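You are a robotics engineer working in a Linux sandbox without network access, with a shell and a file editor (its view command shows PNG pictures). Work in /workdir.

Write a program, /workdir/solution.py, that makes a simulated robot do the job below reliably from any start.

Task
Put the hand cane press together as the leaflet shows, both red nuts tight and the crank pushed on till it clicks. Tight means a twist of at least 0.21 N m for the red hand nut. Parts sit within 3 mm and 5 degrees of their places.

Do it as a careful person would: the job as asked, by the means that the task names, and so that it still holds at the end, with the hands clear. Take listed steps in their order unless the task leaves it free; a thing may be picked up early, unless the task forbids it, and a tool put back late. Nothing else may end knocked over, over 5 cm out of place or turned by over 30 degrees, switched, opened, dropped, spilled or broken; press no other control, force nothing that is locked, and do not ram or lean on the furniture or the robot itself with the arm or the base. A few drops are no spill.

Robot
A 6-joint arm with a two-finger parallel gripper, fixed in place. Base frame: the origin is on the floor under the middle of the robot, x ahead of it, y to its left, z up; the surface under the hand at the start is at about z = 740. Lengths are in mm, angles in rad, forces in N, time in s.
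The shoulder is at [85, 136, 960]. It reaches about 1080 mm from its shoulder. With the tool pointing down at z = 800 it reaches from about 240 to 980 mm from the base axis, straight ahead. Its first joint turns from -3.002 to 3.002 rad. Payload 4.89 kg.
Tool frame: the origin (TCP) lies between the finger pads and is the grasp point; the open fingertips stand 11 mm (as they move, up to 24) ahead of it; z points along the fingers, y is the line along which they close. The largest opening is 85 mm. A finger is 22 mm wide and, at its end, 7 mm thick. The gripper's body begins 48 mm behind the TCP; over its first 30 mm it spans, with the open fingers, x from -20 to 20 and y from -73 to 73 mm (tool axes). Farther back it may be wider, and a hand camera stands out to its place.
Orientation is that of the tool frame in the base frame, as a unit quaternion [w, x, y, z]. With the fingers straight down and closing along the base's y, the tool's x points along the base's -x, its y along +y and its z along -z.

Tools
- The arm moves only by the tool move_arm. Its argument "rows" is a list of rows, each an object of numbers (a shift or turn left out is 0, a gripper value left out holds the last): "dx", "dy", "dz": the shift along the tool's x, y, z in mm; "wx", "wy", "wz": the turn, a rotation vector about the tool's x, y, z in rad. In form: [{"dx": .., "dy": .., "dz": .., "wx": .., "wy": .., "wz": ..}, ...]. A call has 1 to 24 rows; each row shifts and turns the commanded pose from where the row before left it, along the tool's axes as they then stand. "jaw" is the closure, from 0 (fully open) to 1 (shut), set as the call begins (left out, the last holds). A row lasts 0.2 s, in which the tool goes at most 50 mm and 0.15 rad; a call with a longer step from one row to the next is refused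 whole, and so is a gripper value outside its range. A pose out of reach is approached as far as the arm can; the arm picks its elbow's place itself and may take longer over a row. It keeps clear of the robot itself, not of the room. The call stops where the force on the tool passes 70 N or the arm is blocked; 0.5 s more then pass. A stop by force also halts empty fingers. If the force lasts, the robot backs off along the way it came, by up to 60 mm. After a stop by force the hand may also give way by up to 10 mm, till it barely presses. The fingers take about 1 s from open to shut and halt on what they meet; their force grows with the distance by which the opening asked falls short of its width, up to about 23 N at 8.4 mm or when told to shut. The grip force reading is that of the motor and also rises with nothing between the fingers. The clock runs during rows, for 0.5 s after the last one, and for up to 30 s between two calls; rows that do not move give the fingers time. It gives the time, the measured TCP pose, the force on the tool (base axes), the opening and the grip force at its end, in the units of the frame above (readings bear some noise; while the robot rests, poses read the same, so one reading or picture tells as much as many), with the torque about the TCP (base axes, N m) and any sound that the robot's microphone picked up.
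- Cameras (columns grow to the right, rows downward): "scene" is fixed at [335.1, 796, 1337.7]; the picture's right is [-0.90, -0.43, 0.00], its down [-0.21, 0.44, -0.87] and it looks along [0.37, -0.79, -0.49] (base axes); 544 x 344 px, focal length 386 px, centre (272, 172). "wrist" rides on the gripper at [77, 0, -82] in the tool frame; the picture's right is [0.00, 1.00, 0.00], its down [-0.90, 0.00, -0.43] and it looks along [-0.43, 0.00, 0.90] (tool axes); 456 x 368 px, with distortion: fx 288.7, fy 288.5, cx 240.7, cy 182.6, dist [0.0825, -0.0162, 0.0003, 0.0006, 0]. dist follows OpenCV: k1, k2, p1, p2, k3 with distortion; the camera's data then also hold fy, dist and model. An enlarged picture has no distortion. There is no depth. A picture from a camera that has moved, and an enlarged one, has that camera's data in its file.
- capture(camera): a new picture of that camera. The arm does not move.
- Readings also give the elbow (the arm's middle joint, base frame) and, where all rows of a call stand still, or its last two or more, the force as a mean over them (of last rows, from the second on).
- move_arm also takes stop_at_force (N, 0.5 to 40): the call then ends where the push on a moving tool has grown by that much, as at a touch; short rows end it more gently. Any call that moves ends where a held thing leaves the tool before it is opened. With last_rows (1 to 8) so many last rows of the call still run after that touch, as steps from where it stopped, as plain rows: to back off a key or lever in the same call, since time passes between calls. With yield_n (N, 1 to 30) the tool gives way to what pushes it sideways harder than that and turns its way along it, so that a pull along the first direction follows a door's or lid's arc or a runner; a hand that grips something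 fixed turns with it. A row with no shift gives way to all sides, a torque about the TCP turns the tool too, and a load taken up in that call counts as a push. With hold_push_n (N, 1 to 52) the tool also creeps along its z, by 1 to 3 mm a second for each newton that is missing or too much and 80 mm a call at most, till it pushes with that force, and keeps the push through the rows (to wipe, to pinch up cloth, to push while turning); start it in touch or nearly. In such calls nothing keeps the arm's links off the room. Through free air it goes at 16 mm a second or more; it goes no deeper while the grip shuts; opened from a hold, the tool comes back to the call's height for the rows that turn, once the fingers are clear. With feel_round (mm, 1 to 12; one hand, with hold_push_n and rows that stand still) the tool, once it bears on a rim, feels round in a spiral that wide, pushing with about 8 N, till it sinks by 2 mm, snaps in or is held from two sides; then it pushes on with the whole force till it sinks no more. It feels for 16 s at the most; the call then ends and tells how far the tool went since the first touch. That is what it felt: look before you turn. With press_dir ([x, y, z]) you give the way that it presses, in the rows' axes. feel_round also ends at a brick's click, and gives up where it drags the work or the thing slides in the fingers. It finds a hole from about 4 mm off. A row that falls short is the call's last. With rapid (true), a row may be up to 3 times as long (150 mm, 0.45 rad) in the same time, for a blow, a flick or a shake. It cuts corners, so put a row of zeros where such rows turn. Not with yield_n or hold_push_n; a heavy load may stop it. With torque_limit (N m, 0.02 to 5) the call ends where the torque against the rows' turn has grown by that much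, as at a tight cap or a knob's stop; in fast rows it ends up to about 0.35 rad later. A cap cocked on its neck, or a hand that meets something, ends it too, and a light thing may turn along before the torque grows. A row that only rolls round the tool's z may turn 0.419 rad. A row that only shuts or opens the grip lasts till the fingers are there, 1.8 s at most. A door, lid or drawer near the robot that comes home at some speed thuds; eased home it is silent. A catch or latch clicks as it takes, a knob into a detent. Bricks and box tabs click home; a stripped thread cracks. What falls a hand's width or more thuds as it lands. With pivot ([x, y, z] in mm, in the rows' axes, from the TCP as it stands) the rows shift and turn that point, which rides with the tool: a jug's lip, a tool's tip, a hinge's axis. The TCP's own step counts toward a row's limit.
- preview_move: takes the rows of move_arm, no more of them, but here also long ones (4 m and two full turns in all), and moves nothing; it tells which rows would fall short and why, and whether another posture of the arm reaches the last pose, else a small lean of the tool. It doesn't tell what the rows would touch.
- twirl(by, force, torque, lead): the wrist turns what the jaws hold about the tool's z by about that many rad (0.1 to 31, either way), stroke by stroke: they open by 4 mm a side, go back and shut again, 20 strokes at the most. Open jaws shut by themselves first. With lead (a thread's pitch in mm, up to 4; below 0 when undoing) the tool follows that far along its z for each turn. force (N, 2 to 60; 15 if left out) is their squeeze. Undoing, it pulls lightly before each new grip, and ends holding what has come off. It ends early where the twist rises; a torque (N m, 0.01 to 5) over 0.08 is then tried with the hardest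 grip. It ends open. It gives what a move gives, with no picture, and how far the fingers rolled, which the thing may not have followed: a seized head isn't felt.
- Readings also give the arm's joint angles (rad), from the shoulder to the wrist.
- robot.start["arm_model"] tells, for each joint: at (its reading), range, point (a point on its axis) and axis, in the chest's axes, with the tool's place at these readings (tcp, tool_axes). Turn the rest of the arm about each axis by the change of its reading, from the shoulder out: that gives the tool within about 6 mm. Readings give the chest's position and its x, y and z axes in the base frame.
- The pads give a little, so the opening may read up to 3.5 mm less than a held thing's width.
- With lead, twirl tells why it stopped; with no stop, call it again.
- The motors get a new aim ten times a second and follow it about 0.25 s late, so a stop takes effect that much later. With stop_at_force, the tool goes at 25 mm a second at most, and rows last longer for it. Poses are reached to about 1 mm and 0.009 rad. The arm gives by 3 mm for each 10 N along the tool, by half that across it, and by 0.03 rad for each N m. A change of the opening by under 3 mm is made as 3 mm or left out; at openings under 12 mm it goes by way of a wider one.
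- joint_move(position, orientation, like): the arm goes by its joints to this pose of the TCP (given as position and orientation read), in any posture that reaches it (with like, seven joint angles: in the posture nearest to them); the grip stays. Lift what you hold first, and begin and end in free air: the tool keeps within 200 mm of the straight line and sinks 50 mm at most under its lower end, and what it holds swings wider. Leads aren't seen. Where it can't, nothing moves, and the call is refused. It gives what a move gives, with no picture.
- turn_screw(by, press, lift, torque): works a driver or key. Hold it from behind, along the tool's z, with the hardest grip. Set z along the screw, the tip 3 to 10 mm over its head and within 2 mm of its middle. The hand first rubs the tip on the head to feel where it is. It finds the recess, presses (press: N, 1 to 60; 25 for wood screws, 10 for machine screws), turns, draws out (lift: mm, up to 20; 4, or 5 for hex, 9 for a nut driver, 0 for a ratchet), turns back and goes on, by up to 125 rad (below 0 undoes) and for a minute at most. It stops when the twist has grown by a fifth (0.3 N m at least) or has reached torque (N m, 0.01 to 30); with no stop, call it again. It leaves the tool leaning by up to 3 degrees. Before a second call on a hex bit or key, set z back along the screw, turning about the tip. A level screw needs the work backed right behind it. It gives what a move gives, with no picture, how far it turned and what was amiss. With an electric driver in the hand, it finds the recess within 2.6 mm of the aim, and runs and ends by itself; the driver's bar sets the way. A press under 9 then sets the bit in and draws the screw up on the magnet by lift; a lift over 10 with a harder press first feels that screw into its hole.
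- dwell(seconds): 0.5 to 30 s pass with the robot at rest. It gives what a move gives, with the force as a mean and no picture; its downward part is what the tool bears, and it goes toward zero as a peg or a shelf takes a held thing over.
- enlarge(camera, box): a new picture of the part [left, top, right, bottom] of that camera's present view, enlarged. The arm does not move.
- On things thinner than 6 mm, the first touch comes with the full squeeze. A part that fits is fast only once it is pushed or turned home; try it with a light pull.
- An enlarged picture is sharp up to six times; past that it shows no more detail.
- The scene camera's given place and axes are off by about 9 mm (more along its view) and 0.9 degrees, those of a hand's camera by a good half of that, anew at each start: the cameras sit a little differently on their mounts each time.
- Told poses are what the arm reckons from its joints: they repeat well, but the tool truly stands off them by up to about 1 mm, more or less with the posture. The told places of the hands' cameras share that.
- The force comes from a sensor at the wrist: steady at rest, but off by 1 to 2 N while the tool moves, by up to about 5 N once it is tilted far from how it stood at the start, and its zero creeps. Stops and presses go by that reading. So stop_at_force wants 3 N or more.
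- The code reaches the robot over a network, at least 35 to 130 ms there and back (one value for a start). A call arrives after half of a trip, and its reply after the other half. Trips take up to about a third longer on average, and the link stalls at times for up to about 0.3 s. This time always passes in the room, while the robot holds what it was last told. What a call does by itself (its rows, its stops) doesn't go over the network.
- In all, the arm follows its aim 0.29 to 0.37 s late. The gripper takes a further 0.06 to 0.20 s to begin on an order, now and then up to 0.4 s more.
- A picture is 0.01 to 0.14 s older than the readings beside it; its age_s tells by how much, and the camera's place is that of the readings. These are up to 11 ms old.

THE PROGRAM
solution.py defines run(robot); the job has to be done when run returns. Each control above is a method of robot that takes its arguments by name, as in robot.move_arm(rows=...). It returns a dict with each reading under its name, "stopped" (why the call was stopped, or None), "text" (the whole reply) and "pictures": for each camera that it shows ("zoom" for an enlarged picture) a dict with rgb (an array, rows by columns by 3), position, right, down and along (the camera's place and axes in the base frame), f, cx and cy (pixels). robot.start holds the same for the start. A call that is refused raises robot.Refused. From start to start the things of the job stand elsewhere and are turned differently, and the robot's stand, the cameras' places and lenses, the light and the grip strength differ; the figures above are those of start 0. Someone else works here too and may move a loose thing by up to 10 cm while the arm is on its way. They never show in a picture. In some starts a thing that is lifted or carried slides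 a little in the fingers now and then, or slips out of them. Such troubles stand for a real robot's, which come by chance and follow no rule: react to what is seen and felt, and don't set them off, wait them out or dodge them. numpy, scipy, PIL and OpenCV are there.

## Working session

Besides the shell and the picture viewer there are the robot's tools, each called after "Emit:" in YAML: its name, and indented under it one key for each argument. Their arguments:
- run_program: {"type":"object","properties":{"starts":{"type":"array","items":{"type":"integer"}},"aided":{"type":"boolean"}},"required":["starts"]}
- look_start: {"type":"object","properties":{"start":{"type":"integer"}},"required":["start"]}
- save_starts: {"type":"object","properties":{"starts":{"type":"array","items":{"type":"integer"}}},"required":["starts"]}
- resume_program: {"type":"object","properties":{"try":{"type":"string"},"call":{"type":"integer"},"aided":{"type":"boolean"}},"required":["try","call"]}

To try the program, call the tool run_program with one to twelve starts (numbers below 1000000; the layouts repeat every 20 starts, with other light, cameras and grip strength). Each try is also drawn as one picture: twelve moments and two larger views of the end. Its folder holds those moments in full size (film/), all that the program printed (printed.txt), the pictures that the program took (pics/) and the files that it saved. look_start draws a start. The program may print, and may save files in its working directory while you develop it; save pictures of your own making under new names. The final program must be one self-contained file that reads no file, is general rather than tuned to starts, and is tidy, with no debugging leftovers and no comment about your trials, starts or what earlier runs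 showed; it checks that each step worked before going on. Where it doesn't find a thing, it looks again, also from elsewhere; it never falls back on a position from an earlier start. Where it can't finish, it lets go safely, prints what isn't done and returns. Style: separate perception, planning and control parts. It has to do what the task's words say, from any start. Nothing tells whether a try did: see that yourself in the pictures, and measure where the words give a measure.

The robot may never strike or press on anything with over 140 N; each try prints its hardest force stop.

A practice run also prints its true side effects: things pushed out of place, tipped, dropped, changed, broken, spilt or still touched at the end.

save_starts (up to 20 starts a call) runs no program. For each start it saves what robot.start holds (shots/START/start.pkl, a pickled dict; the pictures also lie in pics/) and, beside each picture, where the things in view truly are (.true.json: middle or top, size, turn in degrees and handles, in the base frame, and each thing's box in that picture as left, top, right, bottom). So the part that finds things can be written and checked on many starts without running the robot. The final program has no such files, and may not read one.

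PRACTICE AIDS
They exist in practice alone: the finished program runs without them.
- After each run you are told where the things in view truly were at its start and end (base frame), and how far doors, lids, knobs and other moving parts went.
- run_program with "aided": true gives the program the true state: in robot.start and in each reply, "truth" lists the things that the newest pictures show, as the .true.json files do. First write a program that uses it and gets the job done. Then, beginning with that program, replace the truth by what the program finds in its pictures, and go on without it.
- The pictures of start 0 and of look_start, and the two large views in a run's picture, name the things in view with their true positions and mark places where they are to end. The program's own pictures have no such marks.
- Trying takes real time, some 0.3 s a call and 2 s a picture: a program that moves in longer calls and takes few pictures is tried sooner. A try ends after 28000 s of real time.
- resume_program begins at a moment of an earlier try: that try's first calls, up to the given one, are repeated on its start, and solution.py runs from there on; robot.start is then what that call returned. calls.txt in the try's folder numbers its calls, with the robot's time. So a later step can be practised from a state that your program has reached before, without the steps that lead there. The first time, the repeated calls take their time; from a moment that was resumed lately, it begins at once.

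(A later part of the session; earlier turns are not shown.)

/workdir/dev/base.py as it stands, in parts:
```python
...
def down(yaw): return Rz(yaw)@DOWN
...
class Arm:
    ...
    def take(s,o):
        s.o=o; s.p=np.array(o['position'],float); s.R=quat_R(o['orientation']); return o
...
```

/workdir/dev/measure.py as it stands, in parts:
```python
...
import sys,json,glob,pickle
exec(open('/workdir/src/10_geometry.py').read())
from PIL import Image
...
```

View /workdir/v/a.png

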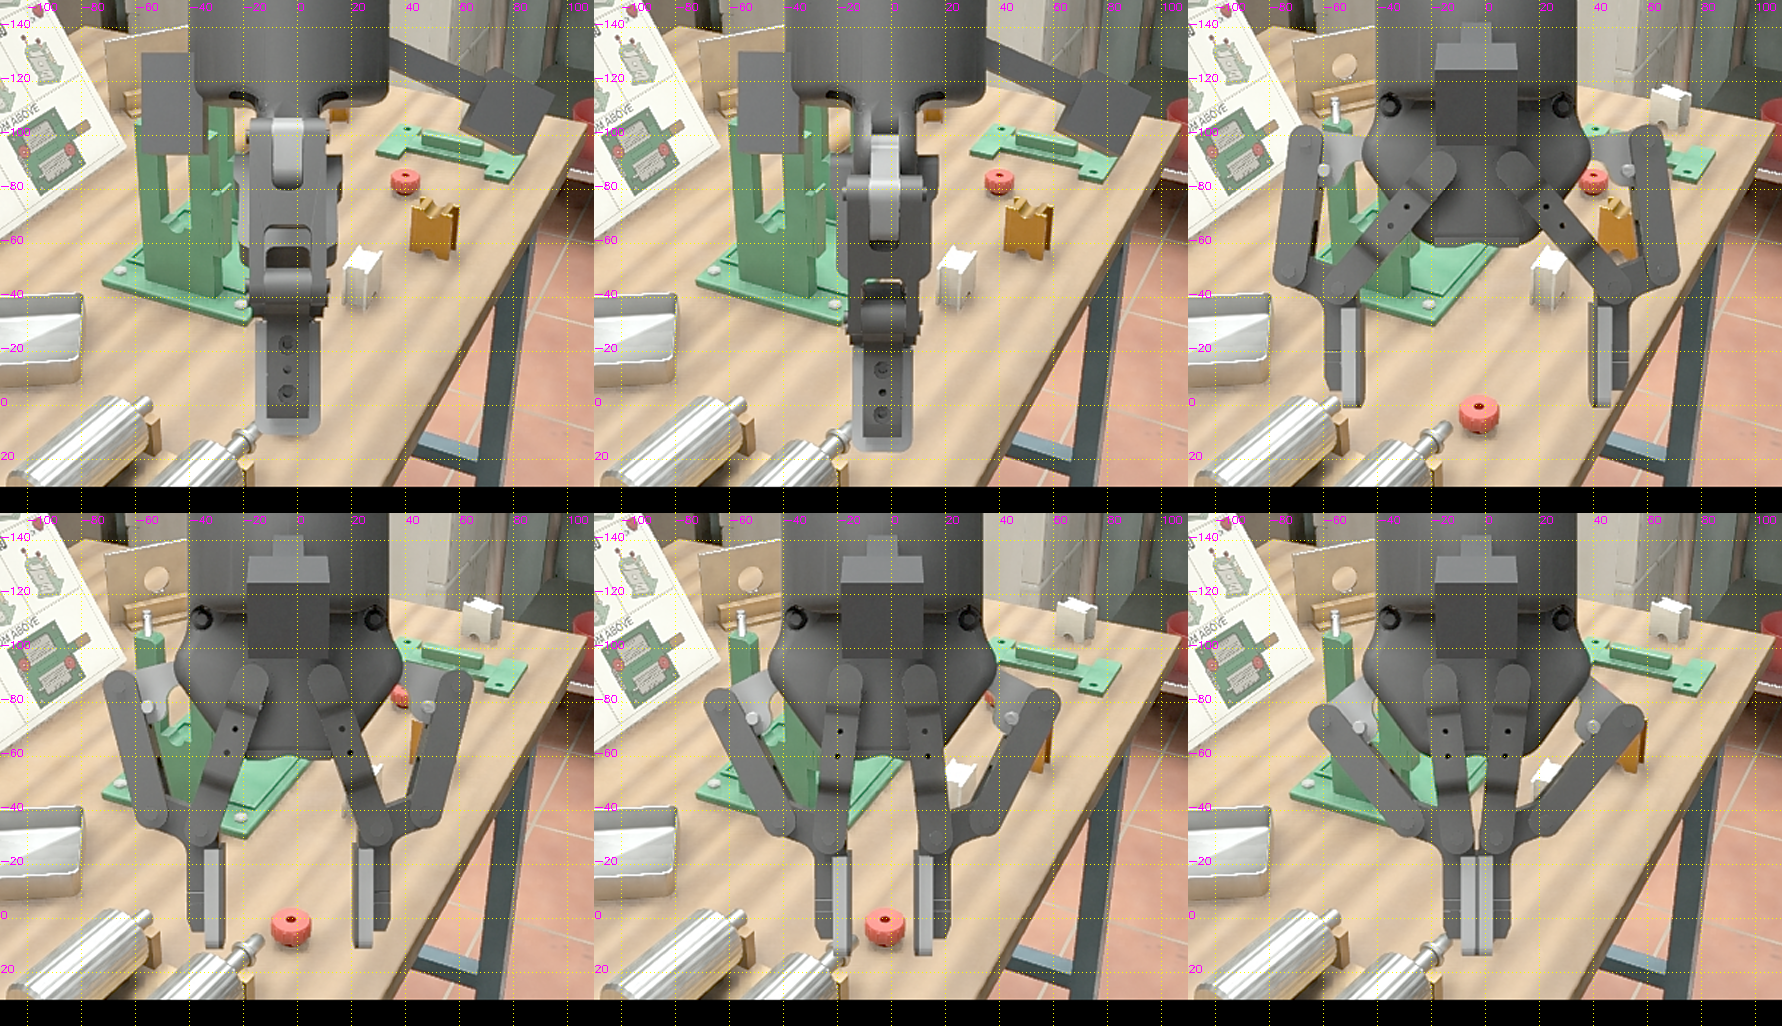

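View /workdir/v/b.png

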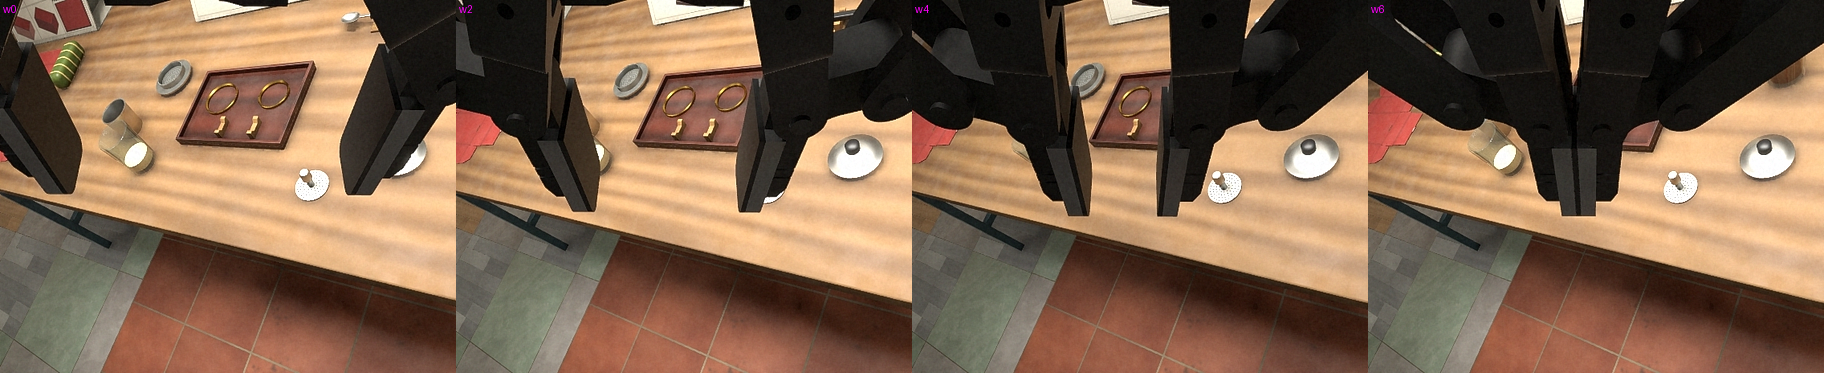

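```bash
cd /workdir && cat > dev/e5.py <<'EOF'
def run(robot):
    a=Arm(robot); np.set_printoptions(suppress=True,linewidth=200)
    cp=a.p.copy(); cR=a.R.copy()
    def to(p,R,tag,step=45,extra=0,**kw):
        nonlocal cp,cR
        rows=a.rows(p,R,step,0.14,cp,cR)+[{}]*extra
        o=a.take(robot.move_arm(rows=rows,**kw)); cp=np.array(p,float); cR=R
        print(tag,np.round(cp,1),'err',np.round(a.p-cp,1),np.round(1000*Rot.from_matrix(a.R@R.T).as_rotvec()),o['joint angles'],o['clock'],o['stopped'],o['contact_force'])
    P=np.array([700,-60,1000.]); D=down(0)
    to(P,D,'big'); to(P,D,'zero'); to(P,D,'zero')
    for k in range(12): to(cp+[0,0.25,0],D,'y')
    for k in range(10): to(cp+[0,-0.25,0],D,'-y')
    for k in range(8): to(cp+[0.4,0,0],D,'x')
    for d in ([5,0,0],[-5,0,0],[0,5,0],[0,-5,0],[0,0,5],[0,0,-5],[0,0,20],[0,0,-20])*2:
        to(P+d,D,'out'); to(P,D,'back')
    for k in range(8): to(cp+[0,0,-3],D,'z')
    for k in range(8): to(cp,down(0.003*(k+1)),'yaw')
    for k in range(5):
        to(P+[100,100,50],down(0.5),'far'); to(P,D,'home',extra=2)
    # touch the table
    to([560,60,900],D,'pre',jaw=1); to([560,60,775],D,'pre')
    to([560,60,750],D,'touch',step=2,stop_at_force=5); print(a.o['text'])
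    to(cp,D,'zero'); print(a.o['contact_force'])
    to(cp+[0,0,20],D,'up')
    to(cp,D,'zero')
EOF
cat dev/base.py dev/e5.py > solution.py
```

```text
(no output)
```

Emit:
run_program:
  starts: [0]
  aided: true

```text
start 0: the program ran to its end; ended at 103 s after 97 calls; force stops 0; side effects: none; picture: runs/007_start0/film.png
truly, at the start (base frame, mm): juice pan middle [879.0, 195.0, 753.0], turned -59.0 degrees; juice sieve middle [908.0, 368.0, 758.0], turned -42.0 degrees; long-shaft roller middle [641.0, 319.0, 780.0], turned 172.0 degrees; short-shaft roller middle [726.0, 319.0, 780.0], turned 172.0 degrees; bronze bearing middle [809.0, -340.0, 765.0], turned 25.0 degrees; nylon bearing middle [644.0, -9.0, 760.0], turned 1.0 degrees; bronze bearing middle [612.0, -110.0, 765.0], turned -92.0 degrees; nylon bearing middle [653.0, -394.0, 760.0], turned 71.0 degrees; top bridge middle [658.0, -303.0, 752.0], turned 180.0 degrees; feed guard middle [1018.0, -278.0, 789.0], turned -126.0 degrees; red hand nut middle [627.0, 176.0, 750.0], turned -70.0 degrees; red hand nut middle [676.0, -205.0, 750.0], turned -8.0 degrees; hand crank middle [844.0, -194.0, 752.0], turned -145.0 degrees
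truly, at the end (base frame, mm): juice pan middle [879.0, 195.0, 753.0], turned -59.0 degrees; juice sieve middle [908.0, 368.0, 758.0], turned -42.0 degrees; long-shaft roller middle [641.0, 319.0, 780.0], turned 172.0 degrees; short-shaft roller middle [726.0, 319.0, 780.0], turned 172.0 degrees; bronze bearing middle [809.0, -340.0, 765.0], turned 25.0 degrees; nylon bearing middle [644.0, -9.0, 760.0], turned 1.0 degrees; top bridge middle [658.0, -303.0, 752.0], turned 180.0 degrees; feed guard middle [1018.0, -278.0, 789.0], turned -126.0 degrees; red hand nut middle [627.0, 176.0, 750.0], turned -70.0 degrees; hand crank middle [844.0, -194.0, 752.0], turned -145.0 degrees; roller cradle middle [683.0, 318.0, 760.0], turned -98.0 degrees
ome [ 700.  -60. 1000.] err [-0.4 -0.2  0.6] [ 0. -2.  0.] [-0.304, 0.368, 0.0, 1.497, 1.868, 1.571, -0.305] 81.9 None [0.1, -0.1, -0.3]
far [ 800.   40. 1050.] err [-0.2  0.3  0.4] [0. 0. 1.] [-0.127, 0.592, 0.0, 1.031, 1.623, 1.571, -0.628] 83.7 None [-0.5, 0.2, 0.0]
home [ 700.  -60. 1000.] err [-0.2  0.3  0. ] [ 2.  2. -4.] [-0.304, 0.37, 0.0, 1.496, 1.862, 1.571, -0.3] 85.6 None [-0.5, -0.3, -0.1]
far [ 800.   40. 1050.] err [-0.6  0.1 -0.5] [-4. -1. -1.] [-0.127, 0.59, 0.0, 1.035, 1.628, 1.573, -0.627] 87.1 None [-0.5, 0.0, -0.6]
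home [ 700.  -60. 1000.] err [ 0.3 -0.1  0.5] [ 0.  2. -4.] [-0.304, 0.372, 0.0, 1.492, 1.861, 1.573, -0.3] 89.0 None [-0.1, 0.3, -0.1]
far [ 800.   40. 1050.] err [ 0.  -1.2  0.2] [-4. -1.  1.] [-0.127, 0.593, 0.0, 1.03, 1.623, 1.574, -0.63] 91.4 None [-0.5, -0.3, -0.1]
home [ 700.  -60. 1000.] err [ 0.7 -1.2  1. ] [2. 0. 2.] [-0.305, 0.372, 0.0, 1.492, 1.864, 1.569, -0.307] 93.5 None [-0.3, 0.4, -0.6]
pre [560.  60. 900.] err [ 0.4 -1.1  0.5] [ 0. -4.  0.] [-0.152, 0.171, 0.0, 2.047, 2.224, 1.571, -0.152] 95.2 None [-0.2, -0.3, -0.2]
pre [560.  60. 775.] err [ 0.1 -1.2  0. ] [2. 0. 0.] [-0.154, 0.422, 0.0, 2.152, 2.574, 1.569, -0.154] 96.7 None [-0.4, 0.0, -0.3]
touch [560.  60. 750.] err [-0.1 -0.9 13.9] [ 2. -2.  2.] [-0.154, 0.45, 0.0, 2.155, 2.606, 1.569, -0.154] 98.9 stopped in row 9: the force on the tool changed by as much as was asked; the commanded pose now lies on the row's line, as far along as the tool got [-0.8, -0.5, 0.8]
clock: 98.9
position: [559.9, 59.1, 763.9]
orientation: [0.001, -0.001, 1.0, 0.001]
contact_force: [-0.8, -0.5, 0.8]
moment: [0.06, -0.14, 0.03]
gripper_width: 0.0
grasp_force: 17.4
joint angles: [-0.154, 0.45, 0.0, 2.155, 2.606, 1.569, -0.154]
elbow: [243.8, -20.9, 1343.1]
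joints allow a turn about the tool's z of: [3.142, -2.793]
chest position: [-0.1, -0.1, 959.8]
chest axes: [[1.0, 0.0, 0.0], [0.0, 1.0, 0.0], [0.0, 0.0, 1.0]]
stopped in row 9: the force on the tool changed by as much as was asked; the commanded pose now lies on the row's line, as far along as the tool got
zero [560.  60. 750.] err [-0.1 -0.9 13.9] [ 2. -2.  2.] [-0.154, 0.45, 0.0, 2.155, 2.608, 1.569, -0.154] 100.8 None [-0.7, -0.3, 0.2]
[-0.7, -0.3, 0.2]
up [560.  60. 770.] err [ 0.2 -0.3 13. ] [ 2. -2.  0.] [-0.152, 0.405, 0.0, 2.147, 2.553, 1.569, -0.152] 101.7 None [-0.1, 0.1, -0.4]
zero [560.  60. 770.] err [ 0.1 -0.2 13.4] [ 2. -2.  2.] [-0.15, 0.403, 0.0, 2.147, 2.552, 1.569, -0.152] 102.6 None [-0.3, -0.1, -0.5]
```

```bash
cd /workdir && cat runs/007_start0/printed.txt | sed 's/ 0.0, / /; s/None//' | cut -c1-150
```

```text
big [ 700.  -60. 1000.] err [-0.2  0.1  0.1] [2. 4. 0.] [-0.304, 0.37, 1.494, 1.862, 1.571, -0.304] 1.7  [0.3, 0.2, -0.3]
zero [ 700.  -60. 1000.] err [-0.2  0.2  0.1] [0. 0. 0.] [-0.304, 0.37, 1.497, 1.866, 1.571, -0.304] 2.6  [0.1, -0.1, -0.5]
zero [ 700.  -60. 1000.] err [-0.2  0.2  0.1] [0. 0. 0.] [-0.304, 0.37, 1.497, 1.866, 1.571, -0.304] 3.5  [0.1, 0.3, -0.3]
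y [ 700.   -59.8 1000. ] err [-0.2 -0.   0.1] [0. 0. 0.] [-0.304, 0.37, 1.497, 1.866, 1.571, -0.304] 4.5  [0.0, 0.2, -0.2]
y [ 700.   -59.5 1000. ] err [-0.2 -0.3  0.1] [0. 0. 0.] [-0.304, 0.37, 1.497, 1.866, 1.571, -0.304] 5.4  [0.0, 0.1, -0.3]
y [ 700.   -59.2 1000. ] err [-0.2 -0.5  0.1] [0. 0. 0.] [-0.304, 0.37, 1.497, 1.866, 1.571, -0.304] 6.3  [-0.2, 0.4, -0.4]
y [ 700.  -59. 1000.] err [-0.2 -0.8  0.1] [0. 0. 0.] [-0.304, 0.37, 1.497, 1.866, 1.571, -0.304] 7.2  [0.0, 0.3, -0.5]
y [ 700.   -58.8 1000. ] err [ 0.1 -0.4  0.1] [0. 0. 0.] [-0.302, 0.37, 1.496, 1.866, 1.571, -0.302] 8.1  [-0.2, 0.2, -0.5]
y [ 700.   -58.5 1000. ] err [ 0.  -0.6  0.2] [0. 0. 0.] [-0.302, 0.37, 1.496, 1.866, 1.571, -0.302] 9.0  [0.0, 0.5, -0.1]
y [ 700.   -58.2 1000. ] err [ 0.  -0.9  0.1] [0. 0. 0.] [-0.302, 0.37, 1.496, 1.866, 1.571, -0.302] 9.9  [0.0, 0.3, -0.2]
y [ 700.  -58. 1000.] err [ 0.  -1.1  0.1] [0. 0. 0.] [-0.302, 0.37, 1.496, 1.866, 1.571, -0.302] 10.8  [-0.1, 0.1, -0.4]
y [ 700.   -57.8 1000. ] err [-0.3 -0.2  0.1] [0. 0. 0.] [-0.3, 0.368, 1.497, 1.866, 1.571, -0.3] 11.8  [0.1, 0.1, -0.2]
y [ 700.   -57.5 1000. ] err [-0.3 -0.5  0. ] [0. 0. 0.] [-0.3, 0.368, 1.497, 1.866, 1.571, -0.3] 12.7  [0.1, 0.0, 0.0]
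y [ 700.   -57.2 1000. ] err [-0.3 -0.8  0.1] [0. 0. 0.] [-0.3, 0.368, 1.497, 1.866, 1.571, -0.3] 13.6  [-0.2, 0.2, -0.1]
y [ 700.  -57. 1000.] err [-0.3 -1.   0. ] [0. 0. 0.] [-0.3, 0.368, 1.497, 1.866, 1.571, -0.3] 14.5  [-0.1, 0.2, 0.0]
-y [ 700.   -57.2 1000. ] err [-0.3 -0.8  0. ] [0. 0. 0.] [-0.3, 0.368, 1.497, 1.866, 1.571, -0.3] 15.4  [-0.1, 0.2, 0.1]
-y [ 700.   -57.5 1000. ] err [-0.3 -0.5  0. ] [0. 0. 0.] [-0.3, 0.368, 1.497, 1.866, 1.571, -0.3] 16.3  [0.0, 0.2, -0.1]
-y [ 700.   -57.8 1000. ] err [-0.3 -0.2  0.1] [0. 0. 0.] [-0.3, 0.368, 1.497, 1.866, 1.571, -0.3] 17.2  [-0.1, -0.3, -0.1]
-y [ 700.  -58. 1000.] err [-0.3  0.   0. ] [0. 0. 0.] [-0.3, 0.368, 1.497, 1.866, 1.571, -0.3] 18.1  [0.0, 0.2, 0.1]
-y [ 700.   -58.2 1000. ] err [ 0.2 -0.6  0.2] [0. 0. 0.] [-0.302, 0.37, 1.496, 1.866, 1.571, -0.302] 19.1  [-0.2, 0.0, -0.1]
-y [ 700.   -58.5 1000. ] err [ 0.1 -0.2  0.4] [0. 0. 0.] [-0.302, 0.37, 1.496, 1.866, 1.571, -0.3] 20.0  [-0.3, -0.1, -0.1]
-y [ 700.   -58.8 1000. ] err [0.1 0.  0.3] [0. 0. 0.] [-0.302, 0.37, 1.496, 1.866, 1.571, -0.3] 20.9  [-0.2, -0.1, 0.0]
-y [ 700.  -59. 1000.] err [0.1 0.3 0.3] [0. 0. 0.] [-0.302, 0.37, 1.496, 1.866, 1.571, -0.3] 21.8  [-0.1, -0.1, 0.1]
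-y [ 700.   -59.2 1000. ] err [ 0.4 -0.5  0.2] [0. 0. 0.] [-0.302, 0.372, 1.494, 1.866, 1.571, -0.302] 22.7  [0.0, -0.1, -0.4]
-y [ 700.   -59.5 1000. ] err [ 0.4 -0.2  0.2] [0. 0. 0.] [-0.302, 0.37, 1.494, 1.866, 1.571, -0.302] 23.6  [0.0, -0.1, -0.4]
x [ 700.4  -59.5 1000. ] err [ 0.  -0.2  0.2] [0. 0. 0.] [-0.302, 0.37, 1.494, 1.866, 1.571, -0.302] 24.6  [-0.1, -0.2, -0.4]
x [ 700.8  -59.5 1000. ] err [-0.4 -0.2  0.2] [0. 0. 0.] [-0.302, 0.37, 1.494, 1.866, 1.571, -0.302] 25.5  [0.1, 0.0, -0.5]
x [ 701.2  -59.5 1000. ] err [0.1 0.3 0.2] [0. 0. 0.] [-0.302, 0.374, 1.492, 1.864, 1.571, -0.3] 26.4  [-0.3, 0.4, -0.4]
x [ 701.6  -59.5 1000. ] err [-0.4  0.3  0.2] [0. 0. 0.] [-0.302, 0.374, 1.492, 1.864, 1.571, -0.3] 27.3  [-0.2, 0.3, -0.4]
x [ 702.   -59.5 1000. ] err [-0.1 -0.6  0.2] [0. 0. 0.] [-0.302, 0.374, 1.491, 1.864, 1.571, -0.302] 28.2  [-0.7, 0.5, -0.1]
x [ 702.4  -59.5 1000. ] err [ 0.2 -0.1  0.2] [0. 0. 0.] [-0.302, 0.377, 1.487, 1.862, 1.571, -0.302] 29.1  [-0.3, 0.0, -0.1]
x [ 702.8  -59.5 1000. ] err [-0.2 -0.1  0.2] [0. 0. 0.] [-0.302, 0.375, 1.487, 1.864, 1.571, -0.302] 30.0  [-0.4, 0.1, -0.4]
x [ 703.2  -59.5 1000. ] err [-0.6 -0.1  0.2] [0. 0. 0.] [-0.302, 0.375, 1.487, 1.864, 1.571, -0.302] 30.9  [-0.4, 0.3, -0.2]
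out [ 705.  -60. 1000.] err [0.  0.3 0.3] [0. 0. 0.] [-0.3, 0.382, 1.478, 1.861, 1.571, -0.3] 31.9  [-0.5, 0.0, -0.1]
back [ 700.  -60. 1000.] err [0.4 0.3 0.2] [0. 0. 0.] [-0.304, 0.37, 1.496, 1.866, 1.571, -0.302] 32.8  [-0.2, -0.1, -0.2]
out [ 695.  -60. 1000.] err [-0.2  0.   0.4] [0. 0. 0.] [-0.305, 0.358, 1.513, 1.871, 1.571, -0.305] 33.7  [-0.1, 0.1, -0.1]
back [ 700.  -60. 1000.] err [ 0.1 -0.2  0.2] [0. 2. 0.] [-0.304, 0.37, 1.494, 1.864, 1.571, -0.304] 34.6  [-0.2, 0.1, -0.2]
out [ 700.  -55. 1000.] err [ 0.2 -0.6  0. ] [0. 0. 0.] [-0.297, 0.37, 1.497, 1.866, 1.571, -0.297] 35.5  [-0.1, -0.2, -0.4]
back [ 700.  -60. 1000.] err [0.  0.2 0.1] [0. 0. 0.] [-0.304, 0.37, 1.496, 1.866, 1.571, -0.304] 36.4  [-0.5, 0.2, -0.1]
out [ 700.  -65. 1000.] err [-0.4 -0.3  0.1] [0. 0. 0.] [-0.312, 0.37, 1.496, 1.866, 1.571, -0.311] 37.3  [0.1, -0.1, -0.3]
back [ 700.  -60. 1000.] err [-0.1  0.   0.2] [0. 0. 0.] [-0.304, 0.37, 1.496, 1.866, 1.571, -0.304] 38.2  [-0.4, -0.1, -0.5]
out [ 700.  -60. 1005.] err [0.1 0.  0.5] [0. 0. 0.] [-0.304, 0.367, 1.487, 1.854, 1.571, -0.304] 39.2  [-0.2, -0.4, -0.7]
back [ 700.  -60. 1000.] err [0.2 0.3 0.1] [0. 0. 0.] [-0.304, 0.37, 1.496, 1.866, 1.571, -0.304] 40.1  [-0.2, -0.1, -0.1]
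out [700. -60. 995.] err [0.  0.2 0.1] [0. 0. 0.] [-0.304, 0.374, 1.504, 1.878, 1.571, -0.304] 41.0  [0.2, -0.3, -0.3]
back [ 700.  -60. 1000.] err [0.1 0.1 0.3] [0. 0. 0.] [-0.304, 0.37, 1.496, 1.866, 1.571, -0.304] 41.9  [0.0, -0.1, -0.3]
out [ 700.  -60. 1020.] err [0.  0.3 0.2] [0. 0. 0.] [-0.304, 0.356, 1.461, 1.819, 1.571, -0.302] 42.8  [0.0, 0.1, -0.5]
back [ 700.  -60. 1000.] err [ 0.   0.1 -0.1] [0. 0. 0.] [-0.304, 0.37, 1.496, 1.866, 1.571, -0.302] 43.7  [-0.2, -0.4, -0.6]
out [700. -60. 980.] err [ 0.  -0.1  0.2] [0. 0. 0.] [-0.304, 0.386, 1.527, 1.913, 1.571, -0.302] 44.6  [0.1, -0.1, -0.5]
back [ 700.  -60. 1000.] err [0.2 0.3 0. ] [0. 0. 0.] [-0.304, 0.37, 1.497, 1.868, 1.571, -0.302] 45.6  [-0.8, 0.6, -0.3]
out [ 705.  -60. 1000.] err [-0.3 -0.1  0.9] [0. 0. 0.] [-0.302, 0.38, 1.48, 1.861, 1.571, -0.3] 46.5  [0.0, 0.2, -0.2]
back [ 700.  -60. 1000.] err [0.1 0.1 0.4] [0. 0. 0.] [-0.304, 0.37, 1.496, 1.866, 1.571, -0.302] 47.4  [-0.3, 0.3, -0.1]
out [ 695.  -60. 1000.] err [-0.1 -0.1  0.5] [0. 0. 0.] [-0.305, 0.358, 1.513, 1.871, 1.571, -0.305] 48.3  [0.1, -0.1, -0.4]
back [ 700.  -60. 1000.] err [ 0.  -0.2  0. ] [0. 2. 0.] [-0.304, 0.37, 1.496, 1.866, 1.571, -0.304] 49.2  [0.0, -0.1, -0.4]
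out [ 700.  -55. 1000.] err [-0.1 -0.2 -0.2] [0. 0. 0.] [-0.297, 0.368, 1.499, 1.868, 1.571, -0.297] 50.1  [-0.1, -0.3, -1.1]
back [ 700.  -60. 1000.] err [ 0.2 -0.1  0. ] [0. 0. 0.] [-0.304, 0.37, 1.496, 1.866, 1.571, -0.304] 51.0  [-0.4, -0.2, -0.1]
out [ 700.  -65. 1000.] err [-0.3  0.1  0. ] [0. 0. 0.] [-0.311, 0.37, 1.496, 1.866, 1.571, -0.311] 52.0  [-0.1, -0.3, 0.0]
back [ 700.  -60. 1000.] err [-0.1 -0.1  0. ] [0. 0. 0.] [-0.304, 0.37, 1.496, 1.866, 1.571, -0.304] 52.9  [-0.1, -0.4, -0.1]
out [ 700.  -60. 1005.] err [ 0.  -0.3  0.2] [0. 0. 0.] [-0.304, 0.367, 1.487, 1.854, 1.571, -0.304] 53.8  [-0.1, -0.1, -0.6]
back [ 700.  -60. 1000.] err [ 0.2 -0.2 -0.1] [0. 0. 0.] [-0.304, 0.37, 1.496, 1.866, 1.571, -0.304] 54.7  [-0.1, 0.2, -0.1]
out [700. -60. 995.] err [-0.1 -0.2  0.4] [0. 0. 0.] [-0.304, 0.374, 1.504, 1.876, 1.571, -0.304] 55.6  [-0.2, 0.0, 0.2]
back [ 700.  -60. 1000.] err [-0.1 -0.1  0.3] [0. 0. 0.] [-0.304, 0.37, 1.496, 1.866, 1.571, -0.304] 56.5  [-0.4, -0.1, -0.3]
out [ 700.  -60. 1020.] err [-0.2 -0.1 -0.4] [0. 0. 0.] [-0.304, 0.358, 1.463, 1.819, 1.571, -0.304] 57.4  [-0.1, 0.0, -0.7]
back [ 700.  -60. 1000.] err [0.1 0.  0.2] [0. 0. 0.] [-0.304, 0.37, 1.496, 1.866, 1.571, -0.304] 58.3  [-0.2, 0.2, 0.2]
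out [700. -60. 980.] err [-0.2  0.1  0.5] [0. 0. 0.] [-0.304, 0.384, 1.527, 1.911, 1.571, -0.304] 59.3  [-0.2, -0.3, -0.4]
back [ 700.  -60. 1000.] err [-0.1  0.   0.3] [0. 0. 0.] [-0.304, 0.37, 1.496, 1.866, 1.571, -0.304] 60.2  [-0.2, -0.2, -0.4]
z [700. -60. 997.] err [ 0.  -0.4  0.3] [0. 0. 0.] [-0.304, 0.372, 1.501, 1.873, 1.571, -0.304] 61.1  [0.0, 0.1, -0.3]
z [700. -60. 994.] err [0. 0. 0.] [0. 0. 0.] [-0.304, 0.375, 1.506, 1.88, 1.571, -0.304] 62.0  [-0.3, -0.1, 0.2]
z [700. -60. 991.] err [0.2 0.  0.2] [0. 0. 0.] [-0.304, 0.377, 1.511, 1.887, 1.571, -0.304] 62.9  [-0.2, -0.6, 0.2]
z [700. -60. 988.] err [ 0.3 -0.1  0.4] [0. 0. 0.] [-0.304, 0.379, 1.515, 1.895, 1.571, -0.304] 63.8  [-0.4, -0.6, 0.4]
z [700. -60. 985.] err [ 0.1 -0.2 -0.1] [0. 0. 0.] [-0.304, 0.38, 1.52, 1.902, 1.571, -0.304] 64.7  [-0.3, -0.1, -0.1]
z [700. -60. 982.] err [ 0.  -0.1  0. ] [0. 0. 0.] [-0.304, 0.384, 1.525, 1.909, 1.571, -0.304] 65.7  [-0.2, -0.2, -0.3]
z [700. -60. 979.] err [0.  0.  0.6] [0. 0. 0.] [-0.304, 0.386, 1.529, 1.915, 1.571, -0.304] 66.6  [-0.1, -0.2, -0.1]
z [700. -60. 976.] err [-0.1  0.2  0.7] [0. 0. 0.] [-0.304, 0.387, 1.534, 1.922, 1.571, -0.304] 67.5  [-0.1, -0.1, 0.2]
yaw [700. -60. 976.] err [-0.1  0.2  0.6] [ 0.  0. -3.] [-0.304, 0.387, 1.534, 1.922, 1.571, -0.304] 68.4  [-0.1, 0.1, 0.0]
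yaw [700. -60. 976.] err [-0.1  0.3  0.7] [0. 0. 2.] [-0.304, 0.387, 1.534, 1.922, 1.571, -0.312] 69.3  [-0.2, 0.0, 0.0]
yaw [700. -60. 976.] err [-0.1  0.2  0.7] [ 0.  0. -1.] [-0.304, 0.387, 1.534, 1.922, 1.571, -0.312] 70.2  [-0.2, 0.1, 0.2]
yaw [700. -60. 976.] err [-0.1  0.2  0.7] [ 0.  0. -4.] [-0.304, 0.387, 1.534, 1.922, 1.571, -0.312] 71.1  [-0.2, -0.1, 0.1]
yaw [700. -60. 976.] err [-0.1  0.3  0.7] [0. 0. 3.] [-0.304, 0.387, 1.534, 1.922, 1.571, -0.321] 72.0  [0.1, 0.1, -0.1]
yaw [700. -60. 976.] err [-0.1  0.3  0.7] [ 0.  0. -0.] [-0.304, 0.387, 1.534, 1.922, 1.571, -0.321] 73.0  [0.0, 0.2, -0.1]
yaw [700. -60. 976.] err [-0.1  0.3  0.7] [ 0.  0. -3.] [-0.304, 0.387, 1.534, 1.922, 1.571, -0.321] 73.9  [0.1, 0.0, -0.1]
yaw [700. -60. 976.] err [-0.1  0.3  0.7] [0. 0. 2.] [-0.304, 0.387, 1.534, 1.922, 1.571, -0.33] 74.8  [0.2, 0.0, -0.1]
far [ 800.   40. 1050.] err [-0.2  0.3  0.5] [-6.  0. -3.] [-0.126, 0.593, 1.03, 1.621, 1.576, -0.623] 76.5  [-0.6, -0.6, -0.3]
home [ 700.  -60. 1000.] err [-0.1 -0.3  0.2] [0. 0. 2.] [-0.304, 0.37, 1.496, 1.864, 1.571, -0.305] 78.4  [0.3, 0.3, -0.8]
far [ 800.   40. 1050.] err [ 0.   0.6 -0.2] [4. 1. 5.] [-0.129, 0.592, 1.031, 1.623, 1.567, -0.632] 80.0  [-0.6, -0.3, -0.6]
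home [ 700.  -60. 1000.] err [-0.4 -0.2  0.6] [ 0. -2.  0.] [-0.304, 0.368, 1.497, 1.868, 1.571, -0.305] 81.9  [0.1, -0.1, -0.3]
far [ 800.   40. 1050.] err [-0.2  0.3  0.4] [0. 0. 1.] [-0.127, 0.592, 1.031, 1.623, 1.571, -0.628] 83.7  [-0.5, 0.2, 0.0]
home [ 700.  -60. 1000.] err [-0.2  0.3  0. ] [ 2.  2. -4.] [-0.304, 0.37, 1.496, 1.862, 1.571, -0.3] 85.6  [-0.5, -0.3, -0.1]
far [ 800.   40. 1050.] err [-0.6  0.1 -0.5] [-4. -1. -1.] [-0.127, 0.59, 1.035, 1.628, 1.573, -0.627] 87.1  [-0.5, 0.0, -0.6]
home [ 700.  -60. 1000.] err [ 0.3 -0.1  0.5] [ 0.  2. -4.] [-0.304, 0.372, 1.492, 1.861, 1.573, -0.3] 89.0  [-0.1, 0.3, -0.1]
far [ 800.   40. 1050.] err [ 0.  -1.2  0.2] [-4. -1.  1.] [-0.127, 0.593, 1.03, 1.623, 1.574, -0.63] 91.4  [-0.5, -0.3, -0.1]
home [ 700.  -60. 1000.] err [ 0.7 -1.2  1. ] [2. 0. 2.] [-0.305, 0.372, 1.492, 1.864, 1.569, -0.307] 93.5  [-0.3, 0.4, -0.6]
pre [560.  60. 900.] err [ 0.4 -1.1  0.5] [ 0. -4.  0.] [-0.152, 0.171, 2.047, 2.224, 1.571, -0.152] 95.2  [-0.2, -0.3, -0.2]
pre [560.  60. 775.] err [ 0.1 -1.2  0. ] [2. 0. 0.] [-0.154, 0.422, 2.152, 2.574, 1.569, -0.154] 96.7  [-0.4, 0.0, -0.3]
touch [560.  60. 750.] err [-0.1 -0.9 13.9] [ 2. -2.  2.] [-0.154, 0.45, 2.155, 2.606, 1.569, -0.154] 98.9 stopped in row 9: the force on the tool cha
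clock: 98.9
position: [559.9, 59.1, 763.9]
orientation: [0.001, -0.001, 1.0, 0.001]
contact_force: [-0.8, -0.5, 0.8]
moment: [0.06, -0.14, 0.03]
gripper_width: 0.0
grasp_force: 17.4
joint angles: [-0.154, 0.45, 2.155, 2.606, 1.569, -0.154]
elbow: [243.8, -20.9, 1343.1]
joints allow a turn about the tool's z of: [3.142, -2.793]
chest position: [-0.1, -0.1, 959.8]
chest axes: [[1.0, 0.0], [0.0, 1.0, 0.0], [0.0, 0.0, 1.0]]
stopped in row 9: the force on the tool changed by as much as was asked; the commanded pose now lies on the row's line, as far along as the tool got
zero [560.  60. 750.] err [-0.1 -0.9 13.9] [ 2. -2.  2.] [-0.154, 0.45, 2.155, 2.608, 1.569, -0.154] 100.8  [-0.7, -0.3, 0.2]
[-0.7, -0.3, 0.2]
up [560.  60. 770.] err [ 0.2 -0.3 13. ] [ 2. -2.  0.] [-0.152, 0.405, 2.147, 2.553, 1.569, -0.152] 101.7  [-0.1, 0.1, -0.4]
zero [560.  60. 770.] err [ 0.1 -0.2 13.4] [ 2. -2.  2.] [-0.15, 0.403, 2.147, 2.552, 1.569, -0.152] 102.6  [-0.3, -0.1, -0.5]
```

```bash
cd /workdir && cp src/10_geometry.py dev/geom_old.py && sed -i 's#/workdir/src/10_geometry.py#/workdir/dev/geom_old.py#' dev/measure.py && cat > src/10_geometry.py <<'EOF'
import itertools
from dataclasses import dataclass, field
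from functools import cached_property, lru_cache

import cv2
import numpy as np
from scipy.spatial.transform import Rotation

# ======================================================================================
# GEOMETRY.  Poses are 4 x 4 matrices; lengths are in mm and angles in rad.
# ======================================================================================

X, Y, Z = np.eye(3)
SAME = np.eye(4)
SIDES = (1, -1)


def turn(rotvec):
    return cv2.Rodrigues(np.array(rotvec, float))[0]


def rotvec_of(rotation):
    return Rotation.from_matrix(rotation).as_rotvec()


def pose(position=(0, 0, 0), rotation=SAME[:3, :3]):
    result = np.eye(4)
    result[:3, :3], result[:3, 3] = rotation, position
    return result


def shift(x=0.0, y=0.0, z=0.0):
    return pose((x, y, z))


def spin(axis, angle):
    return pose(rotation=turn(np.asarray(axis, float) * angle))


def nudge(six):
    """A motion given as three shifts and a rotation vector."""
    return pose(six[:3], turn(six[3:]))


def six_of(motion):
    return np.r_[motion[:3, 3], rotvec_of(motion[:3, :3])]


def inverse(motion):
    return pose(-motion[:3, :3].T @ motion[:3, 3], motion[:3, :3].T)


def carry(motion, points):
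    return np.asarray(points, float) @ motion[:3, :3].T + motion[:3, 3]


def gap(first, second):
    """Distance and angle between two poses."""
    cosine = (np.sum(first[:3, :3] * second[:3, :3]) - 1) / 2
    return float(np.linalg.norm(first[:3, 3] - second[:3, 3])), float(np.arccos(np.clip(cosine, -1, 1)))


def bearing_of(vector):
    return float(np.arctan2(vector[1], vector[0]))


def wrap(angle):
    return (angle + np.pi) % (2 * np.pi) - np.pi


def unit(vectors):
    vectors = np.asarray(vectors, float)
    return vectors / np.maximum(np.linalg.norm(vectors, axis=-1, keepdims=True), 1e-12)


def swing(start, end):
    """The smallest rotation that takes one direction to another, as a rotation vector."""
    axis = np.cross(start, end)
    return unit(axis) * np.arctan2(np.linalg.norm(axis), np.dot(start, end))


class Shape:
    """A rigid body made of convex solids, with the edges by which a camera sees it."""

    def __init__(self):
        self.solids = []      # (face normals, face offsets, corners) of each convex solid
        self.lines = []       # (start, end, one face's normal, the other face's normal)
        self.barrels = []     # (start, end, radius) of round walls, seen by their outline
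        self._creases = {}

    def prism(self, outline, axis, ends, edges=True):
        """A convex outline, given in the two axes that follow `axis`, drawn out along it."""
        flat = np.asarray(outline, float)
        low, high = sorted(ends)
        rings = [np.roll(np.c_[np.full(len(flat), end), flat], axis, 1) for end in (low, high)]
        along = np.eye(3)[axis]
        walls = unit(np.cross(np.roll(rings[0], -1, 0) - rings[0], along))
        walls *= np.sign(np.sum(walls * (rings[0] - rings[0].mean(0)), 1))[:, None]
        self.solids.append((np.vstack([walls, -along, along]),
                            np.r_[np.sum(walls * rings[0], 1), -low, high], np.vstack(rings)))
        for i in range(len(flat) if edges else 0):
            self.lines += [(ring[i - 1], ring[i], walls[i - 1], cap)
                           for ring, cap in zip(rings, (-along, along))]
            if walls[i - 1] @ walls[i] < 0.85:
                self.lines.append((rings[0][i], rings[1][i], walls[i - 1], walls[i]))
        return self

    def box(self, xs, ys, zs, edges=True):
        return self.prism([(xs[0], ys[0]), (xs[1], ys[0]), (xs[1], ys[1]), (xs[0], ys[1])], 2, zs, edges)

    def trace(self, points):
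        """A visible line that is no edge of a solid, such as the rim of a hole."""
        points = np.asarray(points, float)
        self.lines += [(start, end, np.zeros(3), np.zeros(3)) for start, end in zip(points, points[1:])]
        return self

    def ring(self, centre, axis, radius, arc=(0.0, 2 * np.pi)):
        angles = np.linspace(*arc, 37)
        flat = radius * np.c_[np.zeros(len(angles)), np.cos(angles), np.sin(angles)]
        return self.trace(np.roll(flat, axis, 1) + centre)

    def rod(self, centre, axis, ends, radius, bevels=(0.0, 0.0), rims=(True, True)):
        """A cylinder through `centre`, which is given in the two axes that follow `axis`."""
        def on_axis(place):
            return np.roll([place, *centre], axis).astype(float)

        angles = np.arange(16) * np.pi / 8
        circle = np.c_[np.cos(angles), np.sin(angles)]
        shoulders = ends[0] + bevels[0], ends[1] - bevels[1]
        self.prism(centre + radius * circle, axis, shoulders, edges=False)
        self.barrels.append((on_axis(shoulders[0]), on_axis(shoulders[1]), radius))
        for face, shoulder, bevel, rim in zip(ends, shoulders, bevels, rims):
            if rim:
                self.ring(on_axis(shoulder), axis, radius)
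            if bevel:
                self.prism(centre + (radius - bevel) * circle, axis, (face, shoulder), edges=False)
                self.ring(on_axis(face), axis, radius - bevel)
        return self

    @cached_property
    def faces(self):
        normals, offsets, _ = zip(*self.solids)
        return np.vstack(normals), np.concatenate(offsets), np.cumsum([0, *map(len, offsets)])[:-1]

    @cached_property
    def corners(self):
        return np.vstack([corners for _, _, corners in self.solids])

    @cached_property
    def middle(self):
        return (self.corners.min(0) + self.corners.max(0)) / 2

    @cached_property
    def radius(self):
        return float(np.linalg.norm(self.corners - self.middle, axis=1).max())

    @cached_property
    def skin(self):
        """Points all over the solids' edges, for clearance checks."""
        points = []
        for _, _, corners in self.solids:
            rings = corners.reshape(2, -1, 3)
            for start, end in zip(np.vstack([corners, rings[0]]),
                                  np.vstack([*np.roll(rings, 1, 1), rings[1]])):
                points.append(np.linspace(start, end, 2 + int(np.linalg.norm(end - start) / 9)))
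        return np.unique(np.vstack(points).round(2), axis=0)

    def depth(self, points):
        """How far points lie inside the body; negative outside."""
        normals, offsets, firsts = self.faces
        return np.minimum.reduceat(offsets[:, None] - normals @ points.T, firsts).max(0)

    def hides(self, points, eye, slack=0.3):
        """Whether the body stands between each point and the eye."""
        normals, offsets, firsts = self.faces
        rate = normals @ (eye - points).T + 1e-9
        reach = (offsets[:, None] - slack - normals @ points.T) / rate
        enter = np.maximum.reduceat(np.where(rate < 0, reach, 0.0), firsts)
        leave = np.minimum.reduceat(np.where(rate > 0, reach, 1.0), firsts)
        return (enter < leave).any(0)

    def creases(self, spacing):
        """Points and directions along the edges that are left where the solids join."""
        if spacing not in self._creases:
            table = np.array(self.lines)
            lengths = np.linalg.norm(table[:, 1] - table[:, 0], axis=1)
            totals = np.cumsum(lengths)
            places = np.arange(spacing / 2, totals[-1], spacing)
            index = np.searchsorted(totals, places)
            start, end, one, other = table[index].transpose(1, 0, 2)
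            points = end + ((totals[index] - places) / lengths[index])[:, None] * (start - end)
            outward, sideways = unit(one + other), unit(one - other)
            filled = sum(self.depth(points + 0.4 * probe) > 0
                         for probe in (outward, -outward, sideways, -sideways))
            keep = ~one.any(1) | (filled % 2 == 1)
            self._creases[spacing] = points[keep], unit(end - start)[keep]
        return self._creases[spacing]

    def edges_from(self, eye, spacing):
        """Points and directions along all edges and outlines that the body shows to the eye."""
        points, directions = ([table] for table in self.creases(spacing))
        for start, end, radius in self.barrels:
            along = unit(end - start)
            toward = eye - start - along * ((eye - start) @ along)
            lean = radius / max(np.linalg.norm(toward), radius + 1e-6)
            count = max(1, round(np.linalg.norm(end - start) / spacing))
            spine = start + np.outer((np.arange(count) + 0.5) / count, end - start)
            sideways = np.sqrt(1 - lean ** 2) * np.cross(along, unit(toward))
            points += [spine + radius * (lean * unit(toward) + side * sideways) for side in SIDES]
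            directions.append(np.tile(along, (2 * count, 1)))
        points, directions = np.vstack(points), np.vstack(directions)
        shown = ~self.hides(points, eye)
        return points[shown], directions[shown]


@dataclass(eq=False)
class Body:
    """A shape at a place."""
    shape: Shape
    pose: np.ndarray

    @property
    def middle(self):
        return carry(self.pose, self.shape.middle)

    def depth(self, points):
        return self.shape.depth(carry(inverse(self.pose), points))

    def hides(self, points, eye):
        back = inverse(self.pose)
        return self.shape.hides(carry(back, points), carry(back, eye))

    def clearance(self, other, enough=30.0):
        """The least gap to another body, told up to `enough`; negative where they overlap."""
        least = enough
        if np.linalg.norm(self.middle - other.middle) < self.shape.radius + other.shape.radius + enough:
            for one, two in ((self, other), (other, self)):
                points = carry(inverse(two.pose) @ one.pose, one.shape.skin)
                corners = two.shape.corners
                points = points[((points > corners.min(0) - enough) & (points < corners.max(0) + enough)).all(1)]
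                if len(points):
                    least = min(least, -float(two.shape.depth(points).max()))
        return least

    def lowest(self):
        return float(carry(self.pose, self.shape.corners)[:, 2].min())

    def highest(self):
        return float(carry(self.pose, self.shape.corners)[:, 2].max())
EOF
cat > src/20_parts.py <<'EOF'


# ======================================================================================
# THE PRESS AND THE HAND.  The press's own axes start on the table under its middle:
# x runs from the feed side to the back, y towards the gears and z up.
# ======================================================================================

TABLE_Z = 740.0
PLATE_TOP = 10.0
LOWER_AXIS = 78.5
UPPER_AXIS = 128.5
POST_TOP = 168.5
BRIDGE_TOP = 176.5
STUD_TOP = 189.6
CHEEK_Y = 62.0
STUD_X = 26.1
GUARD_SEAT = (-39.2, 0.0, 60.0)
RAIL_TOP = 125.0
COLLAR_Y = -81.0
SHAFT_END_Y = -99.0
CRANK_THROW = 56.0
HUB_LENGTH = 27.0


def both(half):
    return -half, half


def add_rails(shape):
    for side in SIDES:
        shape.box((-46.3, -42.4), (side * 54.1, side * 69.8), (56.5, 118.3))
        shape.box((-42.4, -35.8), (side * 62.6, side * 69.8), (56.5, 118.3))
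        shape.prism([(118.3, -46.3), (118.3, -42.4), (RAIL_TOP, -45.3), (RAIL_TOP, -47.3)], 1,
                    (side * 54.1, side * 69.8), edges=False)
    return shape


def frame_shape():
    shape = Shape().box(both(74.6), both(82.7), (0, 9.4), edges=False)
    shape.trace([(74.6 * a, 82.7 * b, 9.0) for a, b in ((1, 1), (1, -1), (-1, -1), (-1, 1), (1, 1))])
    shape.trace([(63.9 * a, 50.0 * b, 14.2) for a, b in ((1, 1), (1, -1), (-1, -1), (-1, 1), (1, 1))])
    sixths = np.arange(6) * np.pi / 3
    for side in SIDES:
        cheek = side * 54.15, side * 69.8
        shape.box(both(35.8), cheek, (9.4, 71.5))
        shape.rod((side * STUD_X, side * CHEEK_Y), 2, (POST_TOP, STUD_TOP), 4.0, (0, 1.0), (False, True))
        for end in SIDES:
            shape.prism([(71.5, end * 15.05), (POST_TOP - 3.9, end * 15.05), (POST_TOP, end * 18.0),
                         (POST_TOP, end * 35.8), (71.5, end * 35.8)], 1, cheek)
            shape.prism(np.c_[end * 62 + 5 * np.cos(sixths), side * 70 + 5 * np.sin(sixths)], 2, (9.4, 15.5))
    return add_rails(shape)


def pan_shape():
    quarter = np.linspace(0, np.pi / 2, 4)
    outline = np.vstack([np.c_[a * 54.4 + 7 * np.cos(quarter + i * np.pi / 2),
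                               b * 40.4 + 7 * np.sin(quarter + i * np.pi / 2)]
                         for i, (a, b) in enumerate(((1, 1), (-1, 1), (-1, -1), (1, -1)))])
    shape = Shape().prism(outline, 2, (0, 2), edges=False)
    for side in SIDES:
        shape.box((side * 60.0, side * 61.5), both(43), (2, 25), edges=False)
        shape.box(both(57), (side * 46.0, side * 47.5), (2, 25), edges=False)
    return shape.trace(np.c_[np.vstack([outline, outline[:1]]), np.full(len(outline) + 1, 25.3)])


def sieve_shape():
    shape = Shape().box(both(56.7), both(42.7), (13.2, 14.8), edges=False)
    shape.trace([(56.7 * a, 42.7 * b, 14.8) for a, b in ((1, 1), (1, -1), (-1, -1), (-1, 1), (1, 1))])
    for side in SIDES:
        shape.box((side * 50.5, side * 53.5), both(15), (14.8, 35.8))
        shape.box(both(50), (side * 34.3, side * 37.3), (0, 13.2), edges=False)
    return shape


def roller_shape(long_shaft):
    shape = Shape().rod((0, 0), 1, both(49), 23.9, (3, 3))
    shape.rod((0, 0), 1, (49, 76.5), 7, rims=(False, True)).rod((0, 0), 1, (76.5, 87.5), 25.8)
    if not long_shaft:
        return shape.rod((0, 0), 1, (-72.8, -49), 7, rims=(True, False))
    shape.rod((0, 0), 1, (-76.4, -49), 7, rims=(False, False))
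    shape.rod((0, 0), 1, (COLLAR_Y, -76.4), 10.5, (1.5, 1.5))
    return shape.rod((0, 0), 1, (SHAFT_END_Y, COLLAR_Y), 6, (1.6, 0), (True, False))


def bearing_shape(height, notches):
    shape = Shape()
    for end in SIDES:
        shape.box((end * 7.8, end * 14.45), both(11.5), (0, height))
        for side in SIDES:
            shape.box((end * 14.45, end * 19.95), (side * 8.6, side * 11.5), (0, height))
    shape.box(both(7.8), both(11.5), (7.5, height - 7.5 * (notches - 1)), edges=notches == 1)
    for side in SIDES:
        shape.ring((0, side * 11.5, -0.3), 1, 7.8, both(1.2))
        if notches == 2:
            shape.ring((0, side * 11.5, height + 0.3), 1, 7.8, (np.pi - 1.2, np.pi + 1.2))
    return shape


def guard_shape():
    shape = Shape().box(both(2), both(60.9), (0, 85.8))
    return shape.ring((2, 0, 43), 0, 16.2).ring((-2, 0, 43), 0, 16.2)


def stand_shape():
    shape = Shape().box(both(25), both(44.8), (0, 5.9))
    for side in SIDES:
        shape.box((side * 3.4, side * 13.8), both(44.8), (5.9, 25.6))
    return shape


def cradle_shape():
    """The part of the rollers' cradle that is under one roller, from the roller's axis."""
    shape = Shape().box(both(33), both(68), (-40, -34))
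    for side in SIDES:
        shape.box(both(20), (side * 55, side * 66), (-34, 0))
    return shape


def bridge_shape():
    shape = Shape().box(both(14.7), both(48.1), (0, 8)).box(both(5.8), both(34.6), (8, 24))
    for side in SIDES:
        shape.box(both(36.8), (side * 48.1, side * 75.8), (0, 8))
        shape.ring((side * STUD_X, side * CHEEK_Y, 8), 2, 4.9)
    return shape


def nut_shape():
    shape = Shape().rod((0, 0), 2, (8, 20.2), 15.85, (0, 1.8), (True, False))
    return shape.rod((0, 0), 2, (0, 8), 9.3, rims=(True, False)).ring((0, 0, 20.2), 2, 4.37)


def crank_shape():
    """From the mouth of the hub, whose bore opens towards +y; the arm runs along +x."""
    shape = Shape().rod((0, 0), 1, (-HUB_LENGTH, 0), 12, (2, 0))
    shape.box((10, 63.6), (-20.4, -12.7), both(7.7))
    return shape.rod((0, CRANK_THROW), 1, (-76, -23), 12, (3, 3))


def leaflet_shape():
    """From the middle of its lower edge; it leans back along +x."""
    shape = Shape().prism([(0, 0), (265, 134), (0, 193)], 1, both(210), edges=False)
    return shape.trace([(0, 210, 1), (134, 210, 265), (134, -210, 265), (0, -210, 1), (0, 210, 1)])


FULL_OPENING = 85.0
PAD_LENGTH = 37.0


def tip_reach(opening):
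    """How far the fingertips stand ahead of the TCP; they swing on links 57 mm long."""
    return 24.3 - 57.15 * (1 - np.sqrt(1 - ((opening - 10.5) / 114.3) ** 2))


@lru_cache(maxsize=None)
def hand_shape(opening):
    """The gripper with its camera, in the tool's axes."""
    tip, inner = tip_reach(opening), opening / 2
    shape = Shape().rod((0, 0), 2, (-200, -100), 39)
    shape.prism([(-20, -49), (20, -49), (42, -82), (38, -100), (-38, -100), (-42, -82)], 0, both(19))
    shape.box((-56, -35), both(13), (-120, -81))
    shape.prism([(-79, 88), (-90, 66), (-114, 77), (-103, 100)], 1, both(13))
    shape.prism([(-97, 74), (-116, 35), (-126, 35), (-107, 78)], 1, both(6))
    elbow = 61 + 0.12 * opening, -62 - 0.3 * opening
    for side in SIDES:
        shape.box(both(11), (side * inner, side * (inner + 7.2)), (tip - PAD_LENGTH, tip))
        shape.box(both(8), (side * (inner + 7), side * (inner + 13.5)), (tip - PAD_LENGTH, tip - 6))
        shape.prism([(side * y, z) for y, z in ((inner + 1, tip - PAD_LENGTH), (inner + 15, tip - 35),
                     (inner + 31, tip - 44), elbow, (elbow[0] - 8, elbow[1] - 11), (inner + 1, tip - 48))],
                    0, both(14.5))
        shape.prism([(side * y, z) for y, z in ((inner + 1, tip - 39), (inner + 13, tip - 39), (19, -82),
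                                                (6.5, -82))], 0, both(19.5))
    return shape


def hand_at(tool, opening):
    return Body(hand_shape(int(round(opening))), tool)
EOF
cat > dev/build.sh <<'EOF'
#!/bin/bash
# usage: build.sh [extra dev file]  -> solution.py
cd /workdir; cat src/*.py "$@" > solution.py; python3 -m py_compile solution.py
EOF
chmod +x dev/build.sh
```

```text
(no output)
```

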